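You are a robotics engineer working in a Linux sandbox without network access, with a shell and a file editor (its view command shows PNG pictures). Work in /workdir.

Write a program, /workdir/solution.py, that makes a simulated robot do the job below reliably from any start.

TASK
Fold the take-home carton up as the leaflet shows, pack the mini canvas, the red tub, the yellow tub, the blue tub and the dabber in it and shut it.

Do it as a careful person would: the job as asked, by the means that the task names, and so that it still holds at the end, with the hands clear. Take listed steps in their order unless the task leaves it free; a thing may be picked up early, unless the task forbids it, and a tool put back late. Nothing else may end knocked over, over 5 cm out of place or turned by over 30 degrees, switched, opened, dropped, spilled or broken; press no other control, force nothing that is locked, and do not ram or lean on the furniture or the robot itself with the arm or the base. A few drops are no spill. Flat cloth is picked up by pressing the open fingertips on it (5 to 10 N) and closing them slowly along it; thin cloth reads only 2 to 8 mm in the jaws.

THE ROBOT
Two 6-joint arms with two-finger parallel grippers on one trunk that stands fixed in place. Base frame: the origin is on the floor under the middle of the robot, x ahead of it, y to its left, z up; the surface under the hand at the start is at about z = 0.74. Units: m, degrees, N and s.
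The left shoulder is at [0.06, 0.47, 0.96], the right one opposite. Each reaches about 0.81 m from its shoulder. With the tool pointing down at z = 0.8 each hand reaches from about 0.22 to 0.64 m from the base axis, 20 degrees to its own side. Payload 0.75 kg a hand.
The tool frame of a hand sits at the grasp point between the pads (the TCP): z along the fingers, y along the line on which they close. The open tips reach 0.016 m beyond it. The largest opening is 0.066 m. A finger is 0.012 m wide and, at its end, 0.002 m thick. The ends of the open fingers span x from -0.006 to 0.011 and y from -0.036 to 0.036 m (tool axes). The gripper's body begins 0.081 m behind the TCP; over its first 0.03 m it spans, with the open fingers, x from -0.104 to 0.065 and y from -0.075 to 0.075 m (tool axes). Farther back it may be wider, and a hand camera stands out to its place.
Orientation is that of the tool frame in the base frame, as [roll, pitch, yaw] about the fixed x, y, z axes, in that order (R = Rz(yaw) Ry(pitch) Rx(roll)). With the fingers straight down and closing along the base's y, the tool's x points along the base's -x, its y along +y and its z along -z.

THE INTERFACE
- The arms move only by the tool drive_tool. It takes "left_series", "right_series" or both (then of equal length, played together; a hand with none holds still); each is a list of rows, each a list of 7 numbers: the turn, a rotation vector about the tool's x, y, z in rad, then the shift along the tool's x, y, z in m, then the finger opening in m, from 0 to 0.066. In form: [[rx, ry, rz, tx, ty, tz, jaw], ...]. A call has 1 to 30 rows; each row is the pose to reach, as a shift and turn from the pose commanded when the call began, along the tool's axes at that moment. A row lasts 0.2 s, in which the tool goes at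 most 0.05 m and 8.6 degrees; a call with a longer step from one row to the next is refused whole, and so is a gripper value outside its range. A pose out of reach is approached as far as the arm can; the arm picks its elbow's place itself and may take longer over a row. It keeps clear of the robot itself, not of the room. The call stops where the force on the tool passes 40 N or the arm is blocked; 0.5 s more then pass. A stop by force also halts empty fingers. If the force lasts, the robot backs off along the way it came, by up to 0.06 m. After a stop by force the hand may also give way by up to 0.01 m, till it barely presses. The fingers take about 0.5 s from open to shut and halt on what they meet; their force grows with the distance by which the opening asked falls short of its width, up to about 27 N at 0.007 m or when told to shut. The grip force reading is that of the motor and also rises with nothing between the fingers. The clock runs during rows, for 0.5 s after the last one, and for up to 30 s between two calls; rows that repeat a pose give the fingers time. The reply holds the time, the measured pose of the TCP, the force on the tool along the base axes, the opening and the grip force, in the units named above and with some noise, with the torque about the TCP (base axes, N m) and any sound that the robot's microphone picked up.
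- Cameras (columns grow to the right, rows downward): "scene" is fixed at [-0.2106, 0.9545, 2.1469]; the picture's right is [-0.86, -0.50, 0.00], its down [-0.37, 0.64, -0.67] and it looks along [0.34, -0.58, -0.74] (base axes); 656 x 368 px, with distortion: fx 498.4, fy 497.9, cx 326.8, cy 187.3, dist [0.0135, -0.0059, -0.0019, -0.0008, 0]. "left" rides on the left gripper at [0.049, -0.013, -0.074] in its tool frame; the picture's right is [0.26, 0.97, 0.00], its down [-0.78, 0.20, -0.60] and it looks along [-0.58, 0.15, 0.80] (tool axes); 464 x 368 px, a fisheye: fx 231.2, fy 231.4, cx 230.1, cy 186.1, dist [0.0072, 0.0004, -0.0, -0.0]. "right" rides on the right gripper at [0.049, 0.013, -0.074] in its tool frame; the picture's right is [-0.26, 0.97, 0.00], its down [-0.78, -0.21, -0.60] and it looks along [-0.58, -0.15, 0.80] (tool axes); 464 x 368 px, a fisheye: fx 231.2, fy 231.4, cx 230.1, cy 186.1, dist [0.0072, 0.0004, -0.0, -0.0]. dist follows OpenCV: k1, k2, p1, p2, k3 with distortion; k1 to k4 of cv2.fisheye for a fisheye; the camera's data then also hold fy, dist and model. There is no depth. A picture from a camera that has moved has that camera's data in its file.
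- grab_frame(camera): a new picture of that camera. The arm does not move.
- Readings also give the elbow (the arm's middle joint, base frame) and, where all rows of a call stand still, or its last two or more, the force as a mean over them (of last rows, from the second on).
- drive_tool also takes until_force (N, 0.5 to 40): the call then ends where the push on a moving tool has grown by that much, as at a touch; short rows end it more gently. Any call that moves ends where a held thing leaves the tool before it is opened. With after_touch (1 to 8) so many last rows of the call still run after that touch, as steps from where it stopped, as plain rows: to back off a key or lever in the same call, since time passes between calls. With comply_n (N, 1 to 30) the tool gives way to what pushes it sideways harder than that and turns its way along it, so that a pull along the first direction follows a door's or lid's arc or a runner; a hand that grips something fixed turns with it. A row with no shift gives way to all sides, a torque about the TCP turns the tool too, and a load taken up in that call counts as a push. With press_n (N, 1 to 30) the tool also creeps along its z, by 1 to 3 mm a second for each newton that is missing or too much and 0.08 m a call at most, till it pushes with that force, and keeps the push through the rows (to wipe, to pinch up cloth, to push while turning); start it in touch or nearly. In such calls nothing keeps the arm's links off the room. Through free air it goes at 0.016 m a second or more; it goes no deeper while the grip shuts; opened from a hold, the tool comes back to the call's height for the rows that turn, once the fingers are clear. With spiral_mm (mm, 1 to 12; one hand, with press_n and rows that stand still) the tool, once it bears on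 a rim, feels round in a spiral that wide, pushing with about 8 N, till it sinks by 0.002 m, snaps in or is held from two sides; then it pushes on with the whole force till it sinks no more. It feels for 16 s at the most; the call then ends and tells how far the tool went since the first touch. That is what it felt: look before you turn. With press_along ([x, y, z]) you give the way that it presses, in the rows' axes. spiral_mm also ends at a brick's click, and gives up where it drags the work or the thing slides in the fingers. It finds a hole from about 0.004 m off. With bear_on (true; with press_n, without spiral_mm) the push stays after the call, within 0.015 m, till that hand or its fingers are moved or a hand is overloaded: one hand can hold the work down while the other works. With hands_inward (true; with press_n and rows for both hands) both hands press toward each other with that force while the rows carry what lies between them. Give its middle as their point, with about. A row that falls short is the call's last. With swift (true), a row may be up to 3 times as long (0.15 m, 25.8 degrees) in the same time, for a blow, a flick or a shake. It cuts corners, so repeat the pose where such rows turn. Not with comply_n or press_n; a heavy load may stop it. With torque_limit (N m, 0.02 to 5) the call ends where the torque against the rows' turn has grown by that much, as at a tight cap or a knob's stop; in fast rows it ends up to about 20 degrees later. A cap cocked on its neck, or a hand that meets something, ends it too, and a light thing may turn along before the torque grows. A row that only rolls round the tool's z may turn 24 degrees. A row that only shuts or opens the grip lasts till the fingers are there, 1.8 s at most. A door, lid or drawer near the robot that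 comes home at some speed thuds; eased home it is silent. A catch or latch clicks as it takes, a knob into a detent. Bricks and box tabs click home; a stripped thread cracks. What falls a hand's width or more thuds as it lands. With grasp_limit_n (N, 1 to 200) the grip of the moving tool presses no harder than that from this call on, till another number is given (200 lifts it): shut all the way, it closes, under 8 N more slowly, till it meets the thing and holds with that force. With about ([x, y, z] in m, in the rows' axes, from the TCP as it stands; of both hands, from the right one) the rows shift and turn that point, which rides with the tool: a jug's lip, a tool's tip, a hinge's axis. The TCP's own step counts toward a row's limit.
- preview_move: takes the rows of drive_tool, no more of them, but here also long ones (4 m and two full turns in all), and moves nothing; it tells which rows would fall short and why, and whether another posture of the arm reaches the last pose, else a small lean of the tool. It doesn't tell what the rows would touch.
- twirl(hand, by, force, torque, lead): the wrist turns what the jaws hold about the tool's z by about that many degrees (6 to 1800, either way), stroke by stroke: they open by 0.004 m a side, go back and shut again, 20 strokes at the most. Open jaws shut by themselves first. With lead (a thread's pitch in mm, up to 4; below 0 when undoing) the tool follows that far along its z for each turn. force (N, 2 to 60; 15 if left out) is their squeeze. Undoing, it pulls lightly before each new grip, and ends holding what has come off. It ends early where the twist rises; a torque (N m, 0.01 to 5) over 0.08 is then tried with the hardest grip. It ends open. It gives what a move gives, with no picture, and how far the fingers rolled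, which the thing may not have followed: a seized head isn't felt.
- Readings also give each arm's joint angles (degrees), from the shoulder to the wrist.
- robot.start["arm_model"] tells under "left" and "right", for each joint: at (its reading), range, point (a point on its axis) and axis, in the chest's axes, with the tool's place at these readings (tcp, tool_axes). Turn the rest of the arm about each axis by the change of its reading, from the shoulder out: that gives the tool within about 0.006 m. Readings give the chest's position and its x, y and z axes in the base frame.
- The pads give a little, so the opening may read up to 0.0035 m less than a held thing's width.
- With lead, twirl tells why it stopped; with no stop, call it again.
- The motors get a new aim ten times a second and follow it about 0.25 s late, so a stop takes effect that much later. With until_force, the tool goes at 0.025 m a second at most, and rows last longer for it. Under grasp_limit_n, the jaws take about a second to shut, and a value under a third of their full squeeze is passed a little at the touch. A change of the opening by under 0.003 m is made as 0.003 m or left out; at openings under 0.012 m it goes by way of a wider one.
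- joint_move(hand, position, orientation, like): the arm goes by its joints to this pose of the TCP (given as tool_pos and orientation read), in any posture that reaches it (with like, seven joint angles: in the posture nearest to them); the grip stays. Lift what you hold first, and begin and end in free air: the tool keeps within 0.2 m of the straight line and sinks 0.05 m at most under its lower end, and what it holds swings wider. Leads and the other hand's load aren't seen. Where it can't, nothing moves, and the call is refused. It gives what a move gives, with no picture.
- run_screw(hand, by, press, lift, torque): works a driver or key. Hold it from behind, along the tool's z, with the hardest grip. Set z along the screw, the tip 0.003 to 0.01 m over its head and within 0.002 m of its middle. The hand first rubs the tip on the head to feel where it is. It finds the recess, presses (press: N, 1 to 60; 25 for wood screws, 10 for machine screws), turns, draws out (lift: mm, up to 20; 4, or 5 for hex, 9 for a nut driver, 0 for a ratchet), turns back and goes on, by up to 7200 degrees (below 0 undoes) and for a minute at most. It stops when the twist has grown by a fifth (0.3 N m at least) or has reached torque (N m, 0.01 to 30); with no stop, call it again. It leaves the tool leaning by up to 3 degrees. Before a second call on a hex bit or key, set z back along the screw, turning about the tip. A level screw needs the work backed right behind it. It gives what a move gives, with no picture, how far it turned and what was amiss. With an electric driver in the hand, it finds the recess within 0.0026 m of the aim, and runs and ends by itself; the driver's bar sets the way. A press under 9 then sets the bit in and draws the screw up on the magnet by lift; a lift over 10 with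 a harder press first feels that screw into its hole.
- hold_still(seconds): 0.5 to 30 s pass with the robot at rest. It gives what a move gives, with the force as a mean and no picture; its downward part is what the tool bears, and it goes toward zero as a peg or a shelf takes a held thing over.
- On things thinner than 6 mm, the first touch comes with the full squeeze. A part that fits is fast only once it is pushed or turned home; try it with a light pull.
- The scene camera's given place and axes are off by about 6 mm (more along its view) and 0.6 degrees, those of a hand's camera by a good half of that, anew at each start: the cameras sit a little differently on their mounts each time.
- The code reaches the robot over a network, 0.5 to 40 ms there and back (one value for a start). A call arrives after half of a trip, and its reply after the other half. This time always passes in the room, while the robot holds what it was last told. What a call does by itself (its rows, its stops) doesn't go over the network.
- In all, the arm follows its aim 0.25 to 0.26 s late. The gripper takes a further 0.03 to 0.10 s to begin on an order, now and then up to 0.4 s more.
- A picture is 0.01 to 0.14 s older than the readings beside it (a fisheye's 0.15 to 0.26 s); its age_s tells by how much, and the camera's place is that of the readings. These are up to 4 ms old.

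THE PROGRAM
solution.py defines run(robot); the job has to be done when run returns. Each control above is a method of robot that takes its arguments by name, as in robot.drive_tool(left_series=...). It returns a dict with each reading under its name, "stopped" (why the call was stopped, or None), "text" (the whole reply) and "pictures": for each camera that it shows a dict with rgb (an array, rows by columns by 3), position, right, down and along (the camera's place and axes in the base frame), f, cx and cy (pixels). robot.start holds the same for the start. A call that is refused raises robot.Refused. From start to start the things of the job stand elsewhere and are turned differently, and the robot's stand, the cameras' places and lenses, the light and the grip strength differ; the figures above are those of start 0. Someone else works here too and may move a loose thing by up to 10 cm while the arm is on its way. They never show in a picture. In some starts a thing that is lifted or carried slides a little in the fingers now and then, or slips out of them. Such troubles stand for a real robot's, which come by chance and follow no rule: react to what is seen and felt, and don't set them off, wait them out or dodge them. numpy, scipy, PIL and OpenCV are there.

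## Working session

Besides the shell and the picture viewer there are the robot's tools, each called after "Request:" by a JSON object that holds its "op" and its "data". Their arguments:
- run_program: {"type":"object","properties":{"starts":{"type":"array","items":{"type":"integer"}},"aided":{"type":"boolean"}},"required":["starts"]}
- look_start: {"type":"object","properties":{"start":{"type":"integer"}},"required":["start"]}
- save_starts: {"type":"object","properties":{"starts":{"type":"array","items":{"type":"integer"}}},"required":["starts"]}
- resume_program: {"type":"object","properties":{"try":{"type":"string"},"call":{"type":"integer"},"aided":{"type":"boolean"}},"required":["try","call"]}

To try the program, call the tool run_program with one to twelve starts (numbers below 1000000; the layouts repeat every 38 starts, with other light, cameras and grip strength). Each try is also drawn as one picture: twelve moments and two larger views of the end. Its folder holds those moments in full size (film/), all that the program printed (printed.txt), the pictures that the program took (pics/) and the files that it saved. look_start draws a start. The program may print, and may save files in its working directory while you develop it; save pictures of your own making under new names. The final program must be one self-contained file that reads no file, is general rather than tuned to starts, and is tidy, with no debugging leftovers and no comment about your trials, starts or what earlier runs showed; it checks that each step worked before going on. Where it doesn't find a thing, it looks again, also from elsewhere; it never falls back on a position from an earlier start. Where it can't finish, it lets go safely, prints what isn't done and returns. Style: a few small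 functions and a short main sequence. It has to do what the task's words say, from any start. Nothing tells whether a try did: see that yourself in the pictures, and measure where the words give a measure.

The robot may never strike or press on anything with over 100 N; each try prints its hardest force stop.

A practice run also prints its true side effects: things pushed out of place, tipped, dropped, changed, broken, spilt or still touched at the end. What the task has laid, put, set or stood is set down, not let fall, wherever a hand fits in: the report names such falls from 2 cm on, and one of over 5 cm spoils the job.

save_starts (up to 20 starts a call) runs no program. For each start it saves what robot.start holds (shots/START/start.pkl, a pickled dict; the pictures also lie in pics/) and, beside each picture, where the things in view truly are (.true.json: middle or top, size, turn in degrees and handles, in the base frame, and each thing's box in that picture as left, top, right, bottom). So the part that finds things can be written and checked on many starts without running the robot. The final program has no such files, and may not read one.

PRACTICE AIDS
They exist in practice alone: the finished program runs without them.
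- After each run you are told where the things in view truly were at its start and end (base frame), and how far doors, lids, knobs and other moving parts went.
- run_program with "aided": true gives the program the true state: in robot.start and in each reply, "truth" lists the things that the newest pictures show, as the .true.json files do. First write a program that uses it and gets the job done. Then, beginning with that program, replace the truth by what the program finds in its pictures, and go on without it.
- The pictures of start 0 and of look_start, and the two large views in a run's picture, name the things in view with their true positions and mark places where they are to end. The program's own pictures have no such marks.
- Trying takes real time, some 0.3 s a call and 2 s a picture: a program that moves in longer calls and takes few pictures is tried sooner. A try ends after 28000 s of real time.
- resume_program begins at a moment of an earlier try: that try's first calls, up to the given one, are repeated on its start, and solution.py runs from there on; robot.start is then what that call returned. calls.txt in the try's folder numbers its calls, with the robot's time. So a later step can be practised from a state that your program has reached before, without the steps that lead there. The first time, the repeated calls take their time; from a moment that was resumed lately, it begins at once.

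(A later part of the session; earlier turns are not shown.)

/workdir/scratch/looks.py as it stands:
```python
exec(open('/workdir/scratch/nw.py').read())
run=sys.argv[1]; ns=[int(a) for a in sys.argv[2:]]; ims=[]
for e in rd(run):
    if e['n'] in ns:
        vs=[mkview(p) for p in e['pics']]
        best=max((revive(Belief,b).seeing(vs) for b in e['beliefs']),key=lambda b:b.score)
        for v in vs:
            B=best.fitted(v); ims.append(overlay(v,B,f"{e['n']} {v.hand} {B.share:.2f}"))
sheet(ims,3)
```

```bash
cd /workdir; for s in 9 3 7; do echo "--- $s"; awk '/ACT front roll_front/{k++} k=='$([ $s = 3 ] && echo 2 || echo 1) runs/041_start$s/log.txt | head -28 | grep -E ' over | wall |!!|stances' | sed 's/| \[0.*//' | cut -c1-175; done
```

```text
--- 9
 stances front r along 0 lean -8 tilt 0 side -1 score 11.1; front l along 0 lean 0 tilt 30 side -1 score 10.5;
 #371 wall | r [-5 -124  28] e[0 4 4] F[-2 -3 -6] gap 0.0/22 | hold 29 | front=47 top=50 inner=-0 
 #372 wall | r [-5 -106  39] e[0 -1 1] F[-4 -6 -0] gap 0.0/22 | hold 29 | front=74 fearL=85 fearR=84 
 #373 wall | r [-3 -99 39] e[2 0 0] F[-6 -9 3] gap 0.0/22 | hold 30 | front=85 fearL=93 fearR=94 
 #379 over | r [-5 -127  57] e[1 4 3] F[-6 -5 4] gap 52.8/0 | hold 25 | front=55 top=61 fearL=78 fearR=76 
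 #380 over | r [-5 -99 53] e[0 1 -1] F[-6 -5 5] gap 44.8/0 | hold 27 | front=69 top=72 inner=2 fearL=83 fearR=86 
 #381 over | r [-3 -90 51] e[2 -2 -2] F[-7 -7 6] gap 43.8/0 | hold 28 | front=82 top=62 fearL=95 fearR=98 
 #382 over | r [-2 -88 51] e[3 -1 4] F[-2 -2 4] gap 32.3/2 | hold 26 | front=88 top=74 inner=4 fearL=107 sideR=80 fearR=112 
 #383 over | r [-2 -84 47] e[3 1 -0] F[4 -10 13] gap 32.6/4 | hold 28 | front=92 top=77 fearL=112 sideR=84 fearR=118 
 #384 over | r [-7 -84 49] e[-2 1 -2] F[4 -10  5] gap 44.8/3 | hold 31 | top=59 inner=2 fearL=110 sideR=82 fearR=102 
 #385 over | r [-7 -83 46] e[-2 1 -2] F[1 -10 -3] gap 39.4/2 | hold 29 | top=72 inner=4 fearL=107 sideR=85 fearR=104 
 #386 over | r [-6 -84 50] e[-1 1 5] F[-8 -11 18] gap 28.5/4 | hold 25 | inner=17 fearL=104 
 #387 over | r [-3 -85 25] e[2 -2 1] F[-5 -4 5] gap 32.0/2 | hold 25 | top=99 inner=45 fearL=92 sideR=91 fearR=92 
 #388 over | r [-5 -83  5] e[-0 -1 0] F[0 -2 15] gap 29.8/3 | hold 26 | inner=56 
 #389 over | r [-5 -83  5] e[-0 -1 1] F[2 -1 17] gap 29.8/2 | hold 26 | fearL=90 fearR=90 
   !! 396 heard: click, click
--- 3
 stances front r along 0 lean -8 tilt 0 side -1 score 12.1; front l along 0 lean 0 tilt 30 side 1 score 9.2;
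 stances front r along 0 lean 0 tilt 26 side -1 score 13.2;
--- 7
 stances front r along 0 lean 0 tilt 0 side -1 score 10.0; front l along 0 lean 0 tilt 30 side -1 score 9.1;
 #405 wall | r [ 4 -128  27] e[4 0 3] F[-0 -5 -3] gap 0.0/24 | hold 26 | front=43 top=53 inner=7 
 #406 wall | r [-3 -106  35] e[-3 -1 -2] F[-1 -5 -1] gap 0.0/24 | hold 25 | front=74 fearL=84 fearR=84 
 #407 wall | r [-3 -100  38] e[-2 -0 -0] F[-7 -9 1] gap 0.0/24 | hold 26 | front=85 top=48 fearL=95 fearR=96 
 #413 over | r [-2 -126  54] e[-2 3 1] F[-5 -4 5] gap 53.6/0 | hold 22 | front=56 top=58 fearL=78 fearR=76 
 #414 over | r [-2 -98 52] e[-2 2 -0] F[-6 -5 6] gap 46.4/0 | hold 24 | front=72 top=64 fearL=86 fearR=88 
 #415 over | r [0 -90 50] e[0 -2 -2] F[-7 -7 5] gap 41.8/2 | hold 23 | front=84 top=58 fearL=99 fearR=101 
 #416 over | r [2 -86 51] e[2 0 5] F[-2 -2 3] gap 32.0/1 | hold 23 | front=92 top=65 inner=9 sideL=80 fearL=112 fearR=115 
 #417 over | r [2 -81 48] e[2 2 1] F[3 -9 12] gap 35.5/2 | hold 24 | front=93 top=67 fearL=119 sideR=82 fearR=119 
 #418 over | r [-4 -84 48] e[-4 1 -3] F[4 -8 5] gap 44.7/3 | hold 24 | top=55 inner=8 fearL=106 fearR=107 
 #419 over | r [-3 -83 49] e[-3 0 1] F[-2 -12  1] gap 39.6/2 | hold 23 | top=57 inner=14 fearL=104 fearR=104 
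 #420 over | r [-1 -83 51] e[-1 1 6] F[-11 -14 21] gap 29.2/5 | hold 24 | top=47 inner=44 
   !! 421 stopped in row 3 (right hand): the force on the tool passed its limit at 44 N ; 
```

```bash
cd /workdir; sed -n 1,60p sim/go.py | cut -c1-220; cat sim/batch.py | cut -c1-200; cat scratch/roll.sh
```

```text
"""python3 sim/go.py file.py ['kw=..'] : runs main() of dev/file in the local model"""
import sys,glob,time as _t; sys.path.insert(0,'/workdir/sim')
from sim import *
from states import *
PARTS=('geo1','cam0','model0','kin0','track0','rig2')
def load(files,**kw):
    ns={}; fold=kw.pop('fold',None); opts=kw.pop('opts',{}); resume=kw.pop('resume',None)
    s=Sim(**kw)
    if fold: s.setfold(fold); s.wait(.1)
    s.start=s.reply(None); s.start['pictures']={h:s.picture(h) for h in HANDS}; ns['SIM']=s; ns['OPT']=opts
    for fn in [*sorted(glob.glob('/workdir/src/[01]*.py')),*('/workdir/dev/'+f.replace('.py','')+'.py' for f in ['lab2',*files] if f!='-')]:
        exec(compile(open(fn).read(),fn,'exec'),ns)
    if resume:
        st,d=pickle.load(open(f'/workdir/scratch/marks/{resume}.pkl','rb')); s.restore(st); ns['RESUME']=(int(resume.lstrip('abcdefghijklmnopqrstuvwxyz_')),d)
    class T:
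        sleep=staticmethod(s.wait)
    ns['time']=T
    return s,ns
if __name__=='__main__':
    kw=eval('dict(%s)'%(sys.argv[2] if len(sys.argv)>2 else '')); cols=kw.pop('cols',4); t=_t.time()
    s,ns=load(sys.argv[1].split(','),**kw); ns['run'](s)
    if s.frames: s.sheet(cols)
    print('wall',round(_t.time()-t,1),'peak',round(s.peak))
"""python3 sim/batch.py files 'base kw' 'var1' 'var2' ... ; prints lines matching GREP for each"""
import sys,io,os,re,contextlib,time; sys.path.insert(0,'/workdir/sim')
os.environ['OMP_NUM_THREADS']=os.environ['OPENBLAS_NUM_THREADS']='1'
from multiprocessing import Pool
from go import *
import cv2; cv2.setNumThreads(1)
def one(a):
    k,var=a; kw={**eval('dict(%s)'%sys.argv[2]),**eval('dict(%s)'%var)}; kw.pop('cols',0); out=io.StringIO()
    opts=dict(kw.pop('opts',{}),**kw.pop('o',{}),id='abcdefghijklmnopqrstuvwxyz'[k]+'_')
    with contextlib.redirect_stdout(out):
        s,ns=load(sys.argv[1].split(','),opts=opts,**kw); ns['run'](s)
    open(f'/workdir/scratch/batch{k}.txt','w').write(out.getvalue())
    C=s.body('base'); pat=os.environ.get('GREP','^(UPSET|WRONG|MENDED|GAVEUP|ERROR|FINI)|Error|!!')
    lines=[l[:int(os.environ.get('W',150))] for l in out.getvalue().split('\n') if re.search(pat,l)]
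    return f'--{k} {var}: t={s.d.time:.0f} at {C[:2,3].round(3)} {np.degrees(np.arctan2(C[1,0],C[0,0])):.0f} peak {s.peak:.0f} '+' '.join(f'{n}={a:.0f}' for n,a in s.ang().items() if abs(a)>1.5)+''.jo
if __name__=='__main__':
    with Pool(2) as p:
        for r in p.imap(one,list(enumerate(sys.argv[3:]))): print(r,flush=True)
#!/bin/bash
GREP=${GREP:-'^(UPSET|GAVEUP|ERROR)|Error|click'} W=${W:-110} python3 sim/batch.py - "C=(.40,-.08,0),edge=.26,off=1,mu_f=.7,mu_c=.45,opts=dict(log=1,touch=1,first='front',until=8)" \
 "fold=E(75,90,front=40,top=52),seed=1" "fold=E(78,90,front=14,top=52),seed=2" "fold=E(79,84,front=14,top=55),seed=3" "fold=E(76,84,front=40,top=45),seed=4" \
 "fold=E(75,88,front=14,top=58),seed=5,mu_c=.6" "fold=E(79,82,front=14,top=42),seed=6,mu_c=.6" "fold=E(72,85,front=14,top=52),seed=7" "fold=E(80,92,front=35,top=52),seed=8" "$@" | sed -e ':a;N;$!ba;s/\n   / | /g' | sed 's/bear.=[0-9]* //g; s/at \[.*peak/peak/; s/fold=//' | cut -c1-230
```

```bash
cd /workdir; for s in 3 16 8 13; do echo "--- $s"; awk '/ACT front roll_front/{k++} k==1' runs/041_start$s/log.txt | head -30 | grep -E ' over | wall |!!|stances|->|see' | sed 's/| \[0.*//' | cut -c1-175 | head -14; done; grep -h -A8 'ACT front crease_lip' runs/041_start*/log.txt | grep -E 'bend|->' | sed 's/| \[0.*//' | cut -c1-150
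```

```text
--- 3
 stances front r along 0 lean 0 tilt 0 side -1 score 12.1; front l along 0 lean 0 tilt 30 side -1 score 10.2;
 see 370 rl 0.82 0.78x221 0.82x384 top-5
 see 374 r 0.78 0.78x221 top-6
   !! 378 stopped in row 3 (right hand): the arm was blocked (hand on something outside); 
 see 385 lr 0.87 0.93x149 0.87x338 top+9 inner-9 wingL+4
  -> 385 t=494 [ 0.454 -0.091] 8 top=34(25) inner=-11(-2)
 stances front r along 0 lean 0 tilt 26 side -1 score 13.0;
 see 387 r 0.71 0.71x150 top+7 inner-8
 see 399 lr 0.89 0.92x70 0.89x236 top+5 inner-8
  -> 399 t=516 [ 0.45 -0.09] 8 top=66(61) inner=-6(1)
--- 16
 stances front r along 0 lean 0 tilt 0 side -1 score 12.3; front l along 0 lean 0 tilt 30 side -1 score 10.2;
 see 270 rl 0.73 0.70x216 0.73x408 top-7
 see 275 r 0.68 0.68x209 top-8 inner+4
   !! 279 stopped in row 3 (right hand): the arm was blocked; 
 see 286 lr 0.79 0.87x152 0.79x379 inner-5
  -> 286 t=392 [ 0.433 -0.12 ] 25 top=34(nan) inner=-7(-1)
 stances front r along 0 lean 0 tilt 26 side -1 score 11.5;
 see 288 r 0.77 0.77x160 front+4 inner-8
 see 299 lr 0.86 0.87x55 0.86x233 top+5 inner-8
  -> 299 t=415 [ 0.432 -0.12 ] 24 top=63(58) inner=-7(1)
--- 8
 stances front r along 0 lean 0 tilt 0 side -1 score 11.9; front l along 0 lean 0 tilt 30 side -1 score 10.3;
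 see 340 rl 0.72 0.68x230 0.72x399 inner-6
 see 344 r 0.71 0.71x220 inner-5
 #348 wall | r [ 1 -123  27] e[1 4 4] F[-3 -5 -3] gap 0.0/23 | hold 24 | front=39 top=49 inner=-1 
 #349 wall | r [-0 -106  37] e[0 -1 -0] F[-0 -3 -6] gap 0.0/23 | hold 24 | front=65 fearL=81 fearR=81 
 #350 wall | r [-0 -97 39] e[-0 1 0] F[0 -4 -1] gap 0.0/23 | hold 23 | front=77 fearL=86 fearR=85 
 see 353 r 0.51 0.51x109 front-4 top+12 fearL-5 mm+12
 see 353 r 0.55 0.55x115 front-4 top+13 fearL-5 mm+9
 #356 over | r [-2 -123  49] e[-2 3 0] F[-7 -6 7] gap 56.5/0 | hold 24 | front=25 top=55 fearL=76 fearR=75 
 #357 over | r [ 7 -117  45] e[7 -20 -3] F[-12 -22 14] gap 48.5/2 | hold 28 | front=22 top=115 inner=-2 fearL=78 fearR=79 
 #358 over | r [9 -90 64] e[8 -3 14] F[-7 -10 13] gap 41.0/0 | hold 26 | front=67 top=103 fearL=120 sideR=78 fearR=121 
 #359 over | r [9 -88 55] e[8 -3 9] F[-6 -10 20] gap 30.0/0 | hold 23 | front=69 top=105 inner=-6 fearL=122 sideR=80 fearR=123 
 #360 over | r [7 -71 59] e[7 12 13] F[5 -4 21] gap 33.0/0 | hold 24 | front=89 top=93 fearL=133 sideR=87 fearR=133 
 #361 over | r [7 -72 67] e[7 12 16] F[11 -2 25] gap 41.5/0 | hold 26 | 
--- 13
 stances front r along 0 lean 0 tilt 0 side -1 score 12.1; front l along 0 lean 0 tilt 30 side -1 score 10.3;
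 see 321 rl 0.86 0.83x230 0.86x378 
 see 325 r 0.83 0.83x223 
   !! 329 stopped in row 2 (right hand): the force on the tool passed its limit at 42 N ; 
 see 336 lr 0.93 0.93x146 0.93x367 front+6 inner-12
  -> 336 t=424 [ 0.433 -0.105] 9 front=18(13) top=41(38) inner=-13(-2)
 stances front r along 0 lean 0 tilt 26 side -1 score 10.0;
 see 338 r 0.82 0.82x187 front+4 inner-11
 see 350 lr 0.93 0.91x54 0.93x226 top-4
  -> 350 t=447 [ 0.432 -0.099] 7 top=55(59) inner=3(1)
 #307 bend | r [-4 -142  5] e[1 -0 -2] F[-8 -7 9] gap 3.1/12 | front=0 top=106 
  -> 312 t=410 [ 0.404 -0.089] -7 front=13(13) top=65(60) inner=-6(1) sideL=78(77)
 #313 bend | r [-4 -144  5] e[0 -1 -2] F[-9 -5 7] gap 3.5/12 | front=0 top=100 inner=10 
  -> 318 t=405 [ 0.421 -0.108] 6 front=14(15) top=61(56) inner=-5(1)
 #345 bend | r [-0 -142  8] e[-0 0 1] F[-10 -4 16] gap 3.2/16 | front=0 top=103 inner=9 
  -> 350 t=447 [ 0.432 -0.099] 7 top=55(59) inner=3(1)
 #375 bend | r [-7 -143  6] e[-2 -1 -2] F[-10 -5 11] gap 3.4/15 | top=100 inner=10 
  -> 380 t=491 [ 0.445 -0.098] 10 top=52(56) inner=2(1)
 #390 bend | r [-5 -146  5] e[-0 -3 -2] F[-7 -9 8] gap 3.1/13 | front=0 top=104 inner=8 
  -> 395 t=551 [ 0.386 -0.063] -4 front=15(14) top=56(58) fearL=76(76)
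  -> 433 t=596 [ 0.403 -0.06 ] -3 front=22(22) top=25(31) inner=5(-1)
 #442 bend | r [-6 -146  7] e[-1 -3 0] F[-8 -8 11] gap 2.7/12 | front=0 top=110 inner=4 
  -> 447 t=619 [ 0.401 -0.06 ] -3 front=14(13) top=58(62)
 #262 bend | r [-6 -142  7] e[-1 1 -0] F[-12 -2  8] gap 3.5/13 | front=3 top=98 inner=10 
  -> 267 t=371 [ 0.43  -0.118] 24 front=17(16) top=52(55)
 #294 bend | r [-2 -142  8] e[-1 1 1] F[-12 -1 11] gap 3.1/12 | front=0 top=104 inner=8 
  -> 299 t=415 [ 0.432 -0.12 ] 24 top=63(58) inner=-7(1)
 #324 bend | r [-4 -142  10] e[1 1 3] F[-9 -2 15] gap 2.7/13 | front=-0 top=111 inner=4 
  -> 329 t=460 [ 0.434 -0.126] 23 top=55(62) inner=4(1)
 #315 bend | r [-2 -144  7] e[3 -2 -1] F[-8 -7 7] gap 3.5/12 | front=2 top=101 inner=8 
  -> 320 t=410 [ 0.408 -0.093] -4 front=15(16) top=64(57) inner=-7(1)
 #347 bend | r [-3 -144  3] e[-3 -1 -4] F[-8 -8 10] gap 3.0/12 | front=0 top=107 inner=6 
  -> 352 t=454 [ 0.424 -0.083] -3 top=67(61) inner=-6(1)
 #362 bend | r [-5 -142  4] e[-0 -0 -3] F[-9 -5 9] gap 3.5/12 | front=0 top=102 inner=9 
  -> 367 t=473 [ 0.445 -0.091] 6 front=15(15) top=55(57)
 #394 bend | r [-1 -143  5] e[-1 -0 -2] F[-9 -4 9] gap 2.9/12 | front=0 top=108 inner=5 
  -> 399 t=516 [ 0.45 -0.09] 8 top=66(61) inner=-6(1)
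 #425 bend | r [-1 -143  4] e[-1 -1 -3] F[-8 -5 10] gap 3.2/13 | front=0 top=104 inner=7 
  -> 430 t=563 [ 0.458 -0.093] 9 top=54(57) inner=2(1)
 #389 bend | r [-2 -143  7] e[2 -0 -0] F[-6 -7 6] gap 3.9/14 | front=3 top=94 inner=16 
  -> 394 t=540 [ 0.404 -0.03 ] -6 front=14(14) top=56(54) inner=5(8)
 #332 bend | r [-2 -143  8] e[3 -1 0] F[-7 -6 7] gap 3.0/12 | front=3 top=104 
 #354 bend | r [-4 -144  6] e[1 -1 -1] F[-8 -8 9] gap 3.2/13 | front=0 top=102 inner=9 
  -> 359 t=473 [ 0.413 -0.052] -5 front=13(14) top=65(57) inner=-7(1)
```

```bash
cd /workdir; tail -32 runs/041_start1/log.txt | cut -c1-260; echo; sed -n 66,80p runs/042_start7/log.txt | cut -c1-240; echo; sed -n 150,172p runs/042_start1/log.txt | cut -c1-240
```

```text
 #180 up | r [61 -16 19] e[-34  5 -19] F[8 8 -5] gap 62.1/0 | hold 31 | | [0.354, -0.163, 0.741] -10.0 0
 see 185 lr 0.86 0.90x195 0.86x367 mm+10
  -> 185 t=203 [ 0.352 -0.166] -12
== mark 185 sideR
ACT sideR start_flap 6.0
 stances sideR r along -15 lean 0 tilt -7 side 1 score 14.8; sideR l along -15 lean -42 tilt 15 side -1 score 6.0;
 see 188 rl 0.89 0.87x152 0.89x370 mm+10
 see 193 r 0.85 0.85x139 mm+9
 see 196 r 0.86 0.86x124 mm+9
 #200 edge | r [109 -16  4] e[0 -1 1] F[12 0 14] gap 64.3/6 | hold 28 | | [0.351, -0.166, 0.741] -11.0 0
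 #201 up | r [54 -13 17] e[-41  3 -20] F[3 4 -5] gap 62.1/0 | hold 29 | | [0.342, -0.169, 0.741] -14.0 0
 see 206 lr 0.91 0.92x256 0.91x411 mm+11
  -> 206 t=227 [ 0.345 -0.173] -14
== mark 206 sideR
ACT sideR start_flap 6.7
 stances sideR r along -15 lean 0 tilt -7 side 1 score 14.8; sideR l along 0 lean -42 tilt 15 side -1 score 6.7;
 see 209 rl 0.91 0.89x152 0.91x377 mm+11
 see 214 r 0.85 0.85x142 mm+10
 see 217 r 0.88 0.88x117 mm+9
 #221 edge | r [108 -16  4] e[-1 -2 1] F[10 -2 11] gap 64.6/7 | hold 37 | | [0.342, -0.173, 0.741] -14.0 0
 #222 up | r [94 -28 28] e[-2 -12 -9] F[20 4 -1] gap 65.0/7 | hold 32 | sideR=28 | [0.333, -0.176, 0.741] -17.0 0
 see 227 lr 0.91 0.90x248 0.91x397 mm+12
  -> 227 t=250 [ 0.337 -0.179] -17 sideR=6(7)
== mark 227 sideR
 here -1.4; (0,1,1) -1.5 (-1,1,1) 3.8 (-2,1,1) 4.3
MOVE slide [ 0.35 -0.09] 15
 stances front r along 95 lean -15 tilt 0 side -1 score 5.5; back l along -104 lean 30 tilt -12 side -1 score 0.3;
 see 230 rl 0.85 0.84x92 0.85x209 mm+10
   !! 235 left hand out of reach: row 2 (row 2: the arm would meet the robot's body; short by 0.009 m and 0.0 degrees)
UPSET 235 a pose was out of reach
GAVEUP the carton can't be made out
== mark 266 end

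 see 106 lr 0.92 0.90x295 0.92x448 
  -> 106 t=127 [ 0.345 -0.044] -10 sideR=4(4)
== mark 106 wingL
 here -27.4; (1,5,0) -37.0 (3,5,-1) -61.5 (0,5,-3) -51.8 (-2,5,-2) -38.3 (-2,5,2) -15.7 (-2,5,-3) -45.8 (-1,5,-3) -47.8
MOVE slide [ 0.345 -0.05 ] 20
 stances front r along 95 lean 0 tilt 0 side -1 score 14.0; back l along -104 lean 30 tilt 0 side 1 score -3.4;
 see 109 rl 0.90 0.88x87 0.90x172 
   !! 113 left hand out of reach: row 3 (row 3: the arm would meet the robot's body; short by 0.012 m and 1.0 degrees)
UPSET 113 a pose was out of reach
 see 122 lr 0.94 0.93x177 0.94x377 mm+8
  -> 122 t=150 [ 0.344 -0.051] 21
== mark 122 wingL
 here -15.5; (1,5,0) -36.9 (-2,5,1) -15.5 (-2,5,2) -15.5
GAVEUP the hands have no way to get at wingL
== mark 122 sideL

 holder 12.3 [-8. 12. 23.]
 see 239 r 0.87 0.87x97 
VAR sideL 0
 #242 down | r [-111 -18  5] e[1 -2 1] F[-4 -1 20] gap 61.8/0 | hold 24 | | [0.382, -0.116, 0.741] 3.0 0
 #243 edge | r [-110 -17  5] e[-1 -1 1] F[-14 -6 18] gap 64.0/6 | hold 23 | | [0.382, -0.116, 0.741] 3.0 0
 #244 up | r [-85 -16 28] e[22 -1 10] F[0 -0 -4] gap 61.8/0 | hold 27 | | [0.382, -0.116, 0.741] 3.0 0
 see 247 r 0.89 0.89x98 
VAR sideL 2
 #249 down | r [-113 -15  5] e[-0 0 2] F[-8 -7 16] gap 62.4/2 | hold 26 | | [0.382, -0.116, 0.741] 3.0 0
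 #250 edge | r [-109 -15  5] e[1 1 2] F[-14 -5 11] gap 63.4/4 | hold 26 | | [0.382, -0.116, 0.741] 3.0 0
 #251 ease | r [-107 -15  5] e[2 1 2] F[-12 -5  8] gap 64.0/5 | hold 25 | | [0.382, -0.116, 0.741] 3.0 0
 #252 up | r [-106 -15  16] e[2 0 -2] F[-11 -2 -10] gap 63.7/5 | hold 25 | sideL=13 | [0.382, -0.116, 0.741] 3.0 0
 see 255 r 0.89 0.89x98 
VAR sideL 3
 #258 down | r [-115 -16  5] e[-3 -0 1] F[-5 -4 16] gap 62.1/0 | hold 23 | sideL=0 | [0.383, -0.116, 0.741] 2.0 0
   !! 259 left hand out of reach: row 3 (row 3: the arm would meet the other arm; short by 0.016 m and 1.0 degrees) right hand out of reach: row 3 (row 3: the arm would meet the ot
UPSET 259 a pose was out of reach
   !! 260 left hand out of reach: row 2 (row 2: the arm would meet the other arm; short by 0.003 m and 0.0 degrees)
   !! 265 stopped in row 2 (right hand): the force on the tool passed its limit at 40 N  (hand on the other arm); 
 see 277 lr 0.93 0.93x104 0.93x242 
  -> 277 t=308 [ 0.399 -0.112] 5
== mark 277 end
```

```bash
cd /workdir; for s in 0 2 3 5 7 8 13 14 16; do echo "--- $s: $(grep -c '^ACT' runs/041_start$s/log.txt) acts"; grep -E '^ACT|^MOVE|GAVEUP|DONE' runs/041_start$s/log.txt | awk '{if($1=="ACT")printf "%s:%s ",$2,substr($3,1,5); else if($1=="MOVE") printf "M "; else printf "[%s] ",$0}' | cut -c1-700; echo; done
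```

```text
--- 0: 19 acts
M sideR:start sideR:start sideR:start sideR:start sideR:start sideR:start sideR:start sideR:start sideR:start sideR:start M sideR:scoop sideR:scoop sideR:lay M sideL:start sideL:scoop sideL:lay fearR:fold_ fearR:fold_ sideR:lay M [GAVEUP the carton can't be made out] 

--- 2: 38 acts
M sideR:start sideR:start sideR:scoop sideR:lay M sideL:start sideL:scoop sideL:lay fearR:fold_ fearL:fold_ bearR:fold_ sideL:scoop M bearL:fold_ front:start front:scoop front:creas front:roll_ front:creas front:roll_ front:roll_ front:roll_ front:roll_ front:roll_ front:roll_ front:roll_ front:roll_ front:roll_ front:roll_ [DONE 0 772] M wingL:start wingL:scoop wingL:lay M wingR:start wingR:start M wingR:start wingR:start M wingR:start wingR:scoop wingR:scoop wingR:scoop 

--- 3: 32 acts
M sideR:start sideR:start sideR:scoop sideR:scoop sideR:lay M sideL:start sideL:scoop sideL:lay fearR:fold_ M fearL:fold_ M bearR:fold_ M bearL:fold_ front:start front:start front:scoop front:creas front:roll_ front:creas front:roll_ front:creas front:roll_ front:roll_ front:roll_ front:roll_ front:roll_ front:roll_ front:roll_ front:roll_ M front:roll_ front:roll_ front:roll_ front:roll_ [GAVEUP the front wall failed time after time] 

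--- 5: 29 acts
M M sideR:start sideR:start sideR:scoop sideR:lay sideL:start sideL:scoop sideL:lay M fearR:fold_ M fearL:fold_ bearR:fold_ bearL:fold_ bearL:fold_ bearL:fold_ bearL:fold_ bearL:fold_ bearL:fold_ bearL:fold_ bearL:fold_ bearL:fold_ bearL:fold_ bearL:fold_ bearL:fold_ bearL:fold_ bearL:fold_ bearL:fold_ bearL:fold_ bearL:fold_ bearL:fold_ bearL:fold_ 

--- 7: 33 acts
M M sideR:start sideR:start M sideR:scoop sideR:lay M sideL:start sideL:start sideL:start sideL:scoop sideL:lay fearR:fold_ fearL:fold_ M bearR:fold_ M bearL:fold_ front:start front:start front:scoop front:creas front:roll_ front:roll_ front:roll_ front:roll_ front:roll_ front:roll_ front:roll_ front:roll_ front:roll_ front:roll_ front:roll_ front:roll_ front:roll_ front:roll_ front:roll_ front:roll_ [GAVEUP the front wall failed time after time] 

--- 8: 34 acts
sideR:start sideR:start sideR:scoop sideR:lay M sideL:start sideL:scoop sideL:scoop sideL:lay fearR:fold_ fearL:fold_ M bearR:fold_ sideL:scoop M bearL:fold_ front:start front:scoop front:creas front:roll_ front:roll_ front:roll_ [DONE 0 581] M wingL:start M wingL:start wingL:scoop wingL:scoop wingL:scoop M wingL:scoop M wingL:start M wingL:scoop wingL:scoop M wingL:scoop wingL:scoop wingL:scoop wingL:scoop M M wingL:scoop wingL:lay M 

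--- 13: 39 acts
M sideR:start sideR:start sideR:start sideR:scoop sideR:lay sideL:start sideL:scoop sideL:lay fearR:fold_ M fearL:fold_ bearR:fold_ sideL:scoop M bearL:fold_ front:scoop front:creas front:roll_ front:creas front:roll_ front:creas front:roll_ front:roll_ front:scoop front:roll_ front:roll_ [DONE 0 671] M wingL:start wingL:start wingL:start wingL:start M wingL:start wingL:scoop wingL:start wingL:start M wingL:start wingL:start wingL:start M wingL:start wingL:start wingL:scoop M M wingL:scoop 

--- 14: 40 acts
sideR:start sideR:start sideR:start M sideR:scoop sideR:lay sideL:start sideL:start sideL:start sideL:scoop sideL:lay fearR:fold_ fearL:fold_ M bearR:fold_ bearR:fold_ sideL:lay M bearL:fold_ front:start front:start front:scoop front:creas front:roll_ front:roll_ front:creas front:creas front:roll_ front:roll_ [DONE 0 696] M wingL:start wingL:start wingL:start wingL:start wingL:start M wingL:start wingL:start M wingL:start wingL:start wingL:start wingL:start M wingL:start wingL:start wingL:start 

--- 16: 30 acts
M sideR:start sideR:scoop sideR:lay sideL:start sideL:scoop sideL:lay fearR:fold_ M fearL:fold_ bearR:fold_ bearL:fold_ front:start front:scoop front:creas front:roll_ front:creas front:roll_ front:creas front:roll_ front:roll_ front:scoop front:roll_ front:roll_ front:roll_ front:roll_ M front:lay front:scoop front:start front:scoop front:start front:scoop [GAVEUP the front wall failed time after time] 
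```

```bash
cd /workdir; awk '/DONE 0/{k=1} k' runs/041_start8/log.txt | grep -vE '^ see|^== mark' | sed 's/| \[0.*//; s/ stances//' | cut -c1-170 | head -90
```

```text
DONE 0 581
 here -15.1; (0,0,0) 1.8 (-1,0,0) -0.2 (0,-1,0) 1.8 (-1,-1,0) -0.3 (0,-1,-1) 1.7 (0,-1,1) -10.4 (1,-1,0) 1.8 (0,-2,0) 4.2
MOVE carry [ 0.385 -0.19 ] 0
 sideL r along 20 lean 8 tilt 0 side 1 score 14.0;
  -> 434 t=606 [ 0.389 -0.188] 1 front=91(89) top=92(93) inner=92(86) fearL=90(90)
ACT wingL start_flap 3.9
 wingL l along 250 lean 0 tilt -7 side -1 score 9.0; wingL r along 235 lean -42 tilt 15 side 1 score 3.9;
 #447 edge | l [-100 253  0] e[-3 3 -4] F[-15  4 25] gap 60.5/0 | hold 23 | bearL=89 sideR=90 
 #448 up | l [-57 269 25] e[29 19 -8] F[-0 2 -5] gap 61.7/0 | hold 22 | 
  -> 453 t=626 [ 0.395 -0.184] -1
 here 0.2; (0,0,0) 0.1 (-1,0,0) -1.3 (0,-1,0) 1.5 (-1,-1,0) -1.3 (0,-1,-1) 0.3 (0,-1,1) -9.5 (1,-1,0) 0.1 (0,-2,0) 5.1
MOVE carry [ 0.385 -0.19 ] 0
 sideR r along 20 lean 8 tilt 0 side -1 score 14.2;
  -> 463 t=643 [ 0.387 -0.193] -1
ACT wingL start_flap 4.8
 wingL l along 250 lean 8 tilt -7 side -1 score 7.4; wingL r along 235 lean -42 tilt 15 side 1 score 4.8;
 #476 edge | l [-99 249  4] e[-3 3 1] F[-18 10 30] gap 64.0/7 | hold 21 | 
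 #477 up | l [-92 252 16] e[-6  6 -16] F[-13 -1 -8] gap 63.5/6 | hold 18 | wingL=17 
  -> 482 t=662 [ 0.386 -0.185] -3 wingL=4(4)
ACT wingL scoop 4.1
 wingL l along 250 lean 0 tilt -7 side -1 score 14.9; wingL r along 235 lean -42 tilt 15 side 1 score 4.1;
 #491 edge | l [-94 252  4] e[2 2 -4] F[-10  2 -1] gap 63.5/5 | hold 20 | wingL=4 
 #492 scoop | l [-92 255 12] e[-2  5 -11] F[-8 -2 -9] gap 63.0/4 | hold 18 | wingL=16 
 #493 scoop | l [-90 257 18] e[-11  6 -16] F[-11  3 -7] gap 63.0/4 | hold 16 | wingL=21 
 #494 scoop | l [-81 251 17] e[-21 -0 -14] F[-20 10  4] gap 63.5/6 | hold 17 | wingL=24 
 #495 scoop | l [-77 249 16] e[-23 -2 -15] F[-20 10  3] gap 63.8/6 | hold 17 | 
  -> 501 t=684 [ 0.396 -0.188] -4 wingL=11(10)
ACT wingL scoop 3.2
 wingL l along 250 lean 16 tilt -7 side 1 score 3.2; wingL r along 235 lean -42 tilt 0 side 1 score 10.2;
   !! 510 stopped in row 3 (left hand): the force on the tool passed its limit at 40 N ; 
UPSET 510 stopped in row 3 (left hand): the force on the tool passed its limit at 40 N (the readings are from after the stop); the commanded pose is now the measured one
  -> 517 t=704 [ 0.401 -0.18 ] -4
ACT wingL scoop 4.0
 wingL l along 250 lean 16 tilt -7 side 1 score 4.0; wingL r along 235 lean -42 tilt 0 side 1 score 6.3;
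UPSET 525 stopped in row 2 (left hand): the force on the tool passed its limit at 43 N (the readings are from after the stop); the commanded pose is now the measured one
  -> 532 t=724 [ 0.404 -0.173] -4
 here -0.0; (0,0,0) -0.1 (-1,0,0) -0.6 (0,-1,0) 0.9 (-1,-1,0) -0.6 (0,-1,-1) 1.7 (0,0,-1) -0.2 (-1,-1,-1) 4.2
MOVE carry [ 0.365 -0.17 ] -10
 sideR r along 20 lean 8 tilt 0 side 1 score 13.9;
  -> 542 t=746 [ 0.369 -0.17 ] -11
 here 1.3; (0,0,0) 0.0 (-1,0,0) -0.9 (0,-1,0) 0.1 (-1,-1,0) -0.9 (0,-1,-1) -0.1 (0,-1,1) -11.8 (1,-1,0) 0.0 (0,-2,0) 3.0 (-1,-2,0) -0.9 (0,-2,-1) 2.8
ACT wingL scoop 1.3
 wingL l along 250 lean 25 tilt -7 side 1 score 1.3; wingL r along 235 lean -42 tilt 0 side 1 score 8.9;
UPSET 550 stopped in row 4 (left hand): the force on the tool passed its limit at 41 N (the readings are from after the stop); the commanded pose is now the measured one
  -> 557 t=772 [ 0.375 -0.162] -11
 here 1.0; (0,0,0) -0.2 (-1,0,0) -0.6 (0,-1,0) 0.9 (-1,-1,0) -0.6 (0,-1,-1) 1.0 (0,0,-1) -2.0 (-1,-1,-1) 4.1
MOVE carry [ 0.365 -0.17 ] -10
 sideL r along 20 lean -8 tilt 0 side 1 score 13.8;
  -> 567 t=793 [ 0.37  -0.171] -10
ACT wingL start_flap 2.9
 wingL l along 250 lean 0 tilt -7 side 1 score 2.9; wingL r along 250 lean -30 tilt 0 side -1 score 4.0;
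UPSET 581 stopped in row 4 (left hand): the force on the tool passed its limit at 40 N (the readings are from after the stop); the commanded pose is now the measured one
  -> 588 t=815 [ 0.373 -0.163] -10
 here 0.7; (0,0,0) -0.2 (-1,0,0) -0.6 (0,-1,0) 0.9 (-1,-1,0) -0.5 (0,-1,-1) 1.1 (0,0,-1) -2.0 (-1,-1,-1) 4.2
MOVE carry [ 0.365 -0.17 ] -10
 sideR r along 20 lean -8 tilt 0 side -1 score 13.7;
  -> 598 t=835 [ 0.363 -0.17 ] -10
ACT wingL scoop 5.0
 wingL l along 250 lean 0 tilt -7 side -1 score 14.4; wingL r along 235 lean -42 tilt 15 side 1 score 5.0;
 #608 edge | l [-93 251  5] e[1 1 -3] F[-13  2 -2] gap 63.5/5 | hold 22 | sideL=91 wingL=10 
 #609 scoop | l [-92 251 11] e[-5  1 -11] F[-10 -2 -6] gap 63.3/4 | hold 21 | wingL=20 
 #610 scoop | l [-89 251 17] e[-11  0 -12] F[-10  2 -6] gap 63.0/4 | hold 22 | wingL=30 
 #611 scoop | l [-82 248 17] e[-21 -3 -15] F[-22  9  4] gap 64.0/7 | hold 22 | 
 #612 scoop | l [-78 246 16] e[-24 -5 -16] F[-24  9  4] gap 64.0/8 | hold 21 | 
  -> 618 t=857 [ 0.372 -0.169] -11
ACT wingL scoop 4.0
 wingL l along 250 lean 8 tilt -7 side -1 score 12.4; wingL r along 235 lean -42 tilt 15 side 1 score 4.0;
UPSET 626 stopped in row 3 (left hand): the force on the tool passed its limit at 40 N (the readings are from after the stop); the commanded pose is now the measured one
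  -> 633 t=873 [ 0.378 -0.165] -11
 here 0.9; (0,0,0) -0.1 (-1,0,0) -0.5 (0,-1,0) 0.9 (-1,-1,0) -0.6 (0,-1,-1) 1.1 (0,0,-1) -2.0 (-1,-1,-1) 0.7 (1,-1,-1) -1.9 (0,-2,-1) 1.8 (0,-2,0) 4.0
MOVE carry [ 0.385 -0.19 ] 0
 sideR r along 20 lean -8 tilt 0 side 1 score 13.7;
  -> 643 t=899 [ 0.385 -0.192] -1
ACT wingL scoop 3.9
 wingL l along 250 lean -8 tilt -7 side -1 score 8.6; wingL r along 235 lean -42 tilt 15 side 1 score 3.9;
 #652 edge | l [-92 257  5] e[1 2 -4] F[-15 12  1] gap 63.5/5 | hold 24 | wingL=12 
 #653 scoop | l [-90 259 13] e[-3 3 -9] F[-9 -0 -5] gap 63.0/4 | hold 23 | wingL=24 
 #654 scoop | l [-86 260 18] e[-8  4 -11] F[-12  4 -5] gap 63.3/4 | hold 19 | wingL=32 
 #655 scoop | l [-82 258 20] e[-21  2 -12] F[-18 13  6] gap 63.8/6 | hold 18 | wingL=36 
 #656 scoop | l [-77 254 20] e[-24 -2 -13] F[-20 12  6] gap 64.0/6 | hold 19 | 
  -> 662 t=922 [ 0.394 -0.193] -1 wingL=16(15)
ACT wingL scoop 3.7
 wingL l along 250 lean 0 tilt -7 side -1 score 14.8; wingL r along 235 lean -42 tilt 15 side 1 score 3.7;
 #671 edge | l [-90 254  4] e[1 4 -3] F[-16 12  3] gap 63.8/6 | hold 25 | wingL=16 
 #672 scoop | l [-89 254  9] e[-3 3 -9] F[-9 1 -5] gap 63.0/4 | hold 23 | wingL=24 
 #673 scoop | l [-87 254 14] e[-9  3 -12] F[-10  1 -6] gap 63.3/4 | hold 23 | wingL=32 
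 #674 scoop | l [-81 251 18] e[-21  0 -14] F[-20 12  6] gap 64.0/6 | hold 23 | wingL=41 
 #675 scoop | l [-78 249 18] e[-25 -2 -14] F[-21 12  8] gap 64.0/7 | hold 23 | 
  -> 681 t=944 [ 0.406 -0.194] -2
ACT wingL scoop 1.5
```

```bash
cd /workdir; ls runs/041_start8 | head -20; sed -n '474,479p' runs/041_start8/calls.txt | cut -c1-400; awk '/DONE 0/{k=1} k' runs/041_start8/log.txt | sed -n 18,32p | cut -c1-200; python3 scratch/looks.py 041_start8 474 482 2>&1 | tail -3
```

```text
calls.txt
film
film.png
log.pkl
log.txt
pics
printed.txt
solution.py
states.pkl
474 653.2 s drive_tool
475 654.2 s drive_tool
476 655.5 s drive_tool
477 658.1 s drive_tool
478 659.3 s drive_tool
479 661.2 s drive_tool
  -> 453 t=626 [ 0.395 -0.184] -1
== mark 453 wingL
 here 0.2; (0,0,0) 0.1 (-1,0,0) -1.3 (0,-1,0) 1.5 (-1,-1,0) -1.3 (0,-1,-1) 0.3 (0,-1,1) -9.5 (1,-1,0) 0.1 (0,-2,0) 5.1
MOVE carry [ 0.385 -0.19 ] 0
 stances sideR r along 20 lean 8 tilt 0 side -1 score 14.2;
 see 455 r 0.83 0.83x127 inner+4
 see 463 lr 0.89 0.86x33 0.89x182 inner+4
  -> 463 t=643 [ 0.387 -0.193] -1
== mark 463 wingL
ACT wingL start_flap 4.8
 stances wingL l along 250 lean 8 tilt -7 side -1 score 7.4; wingL r along 235 lean -42 tilt 15 side 1 score 4.8;
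 see 466 lr 0.85 0.78x178 0.85x277 
 see 469 l 0.75 0.75x168 
 see 472 l 0.80 0.80x155 
 #476 edge | l [-99 249  4] e[-3 3 1] F[-18 10 30] gap 64.0/7 | hold 21 | | [0.394, -0.184, 0.742] -1.0 0
```

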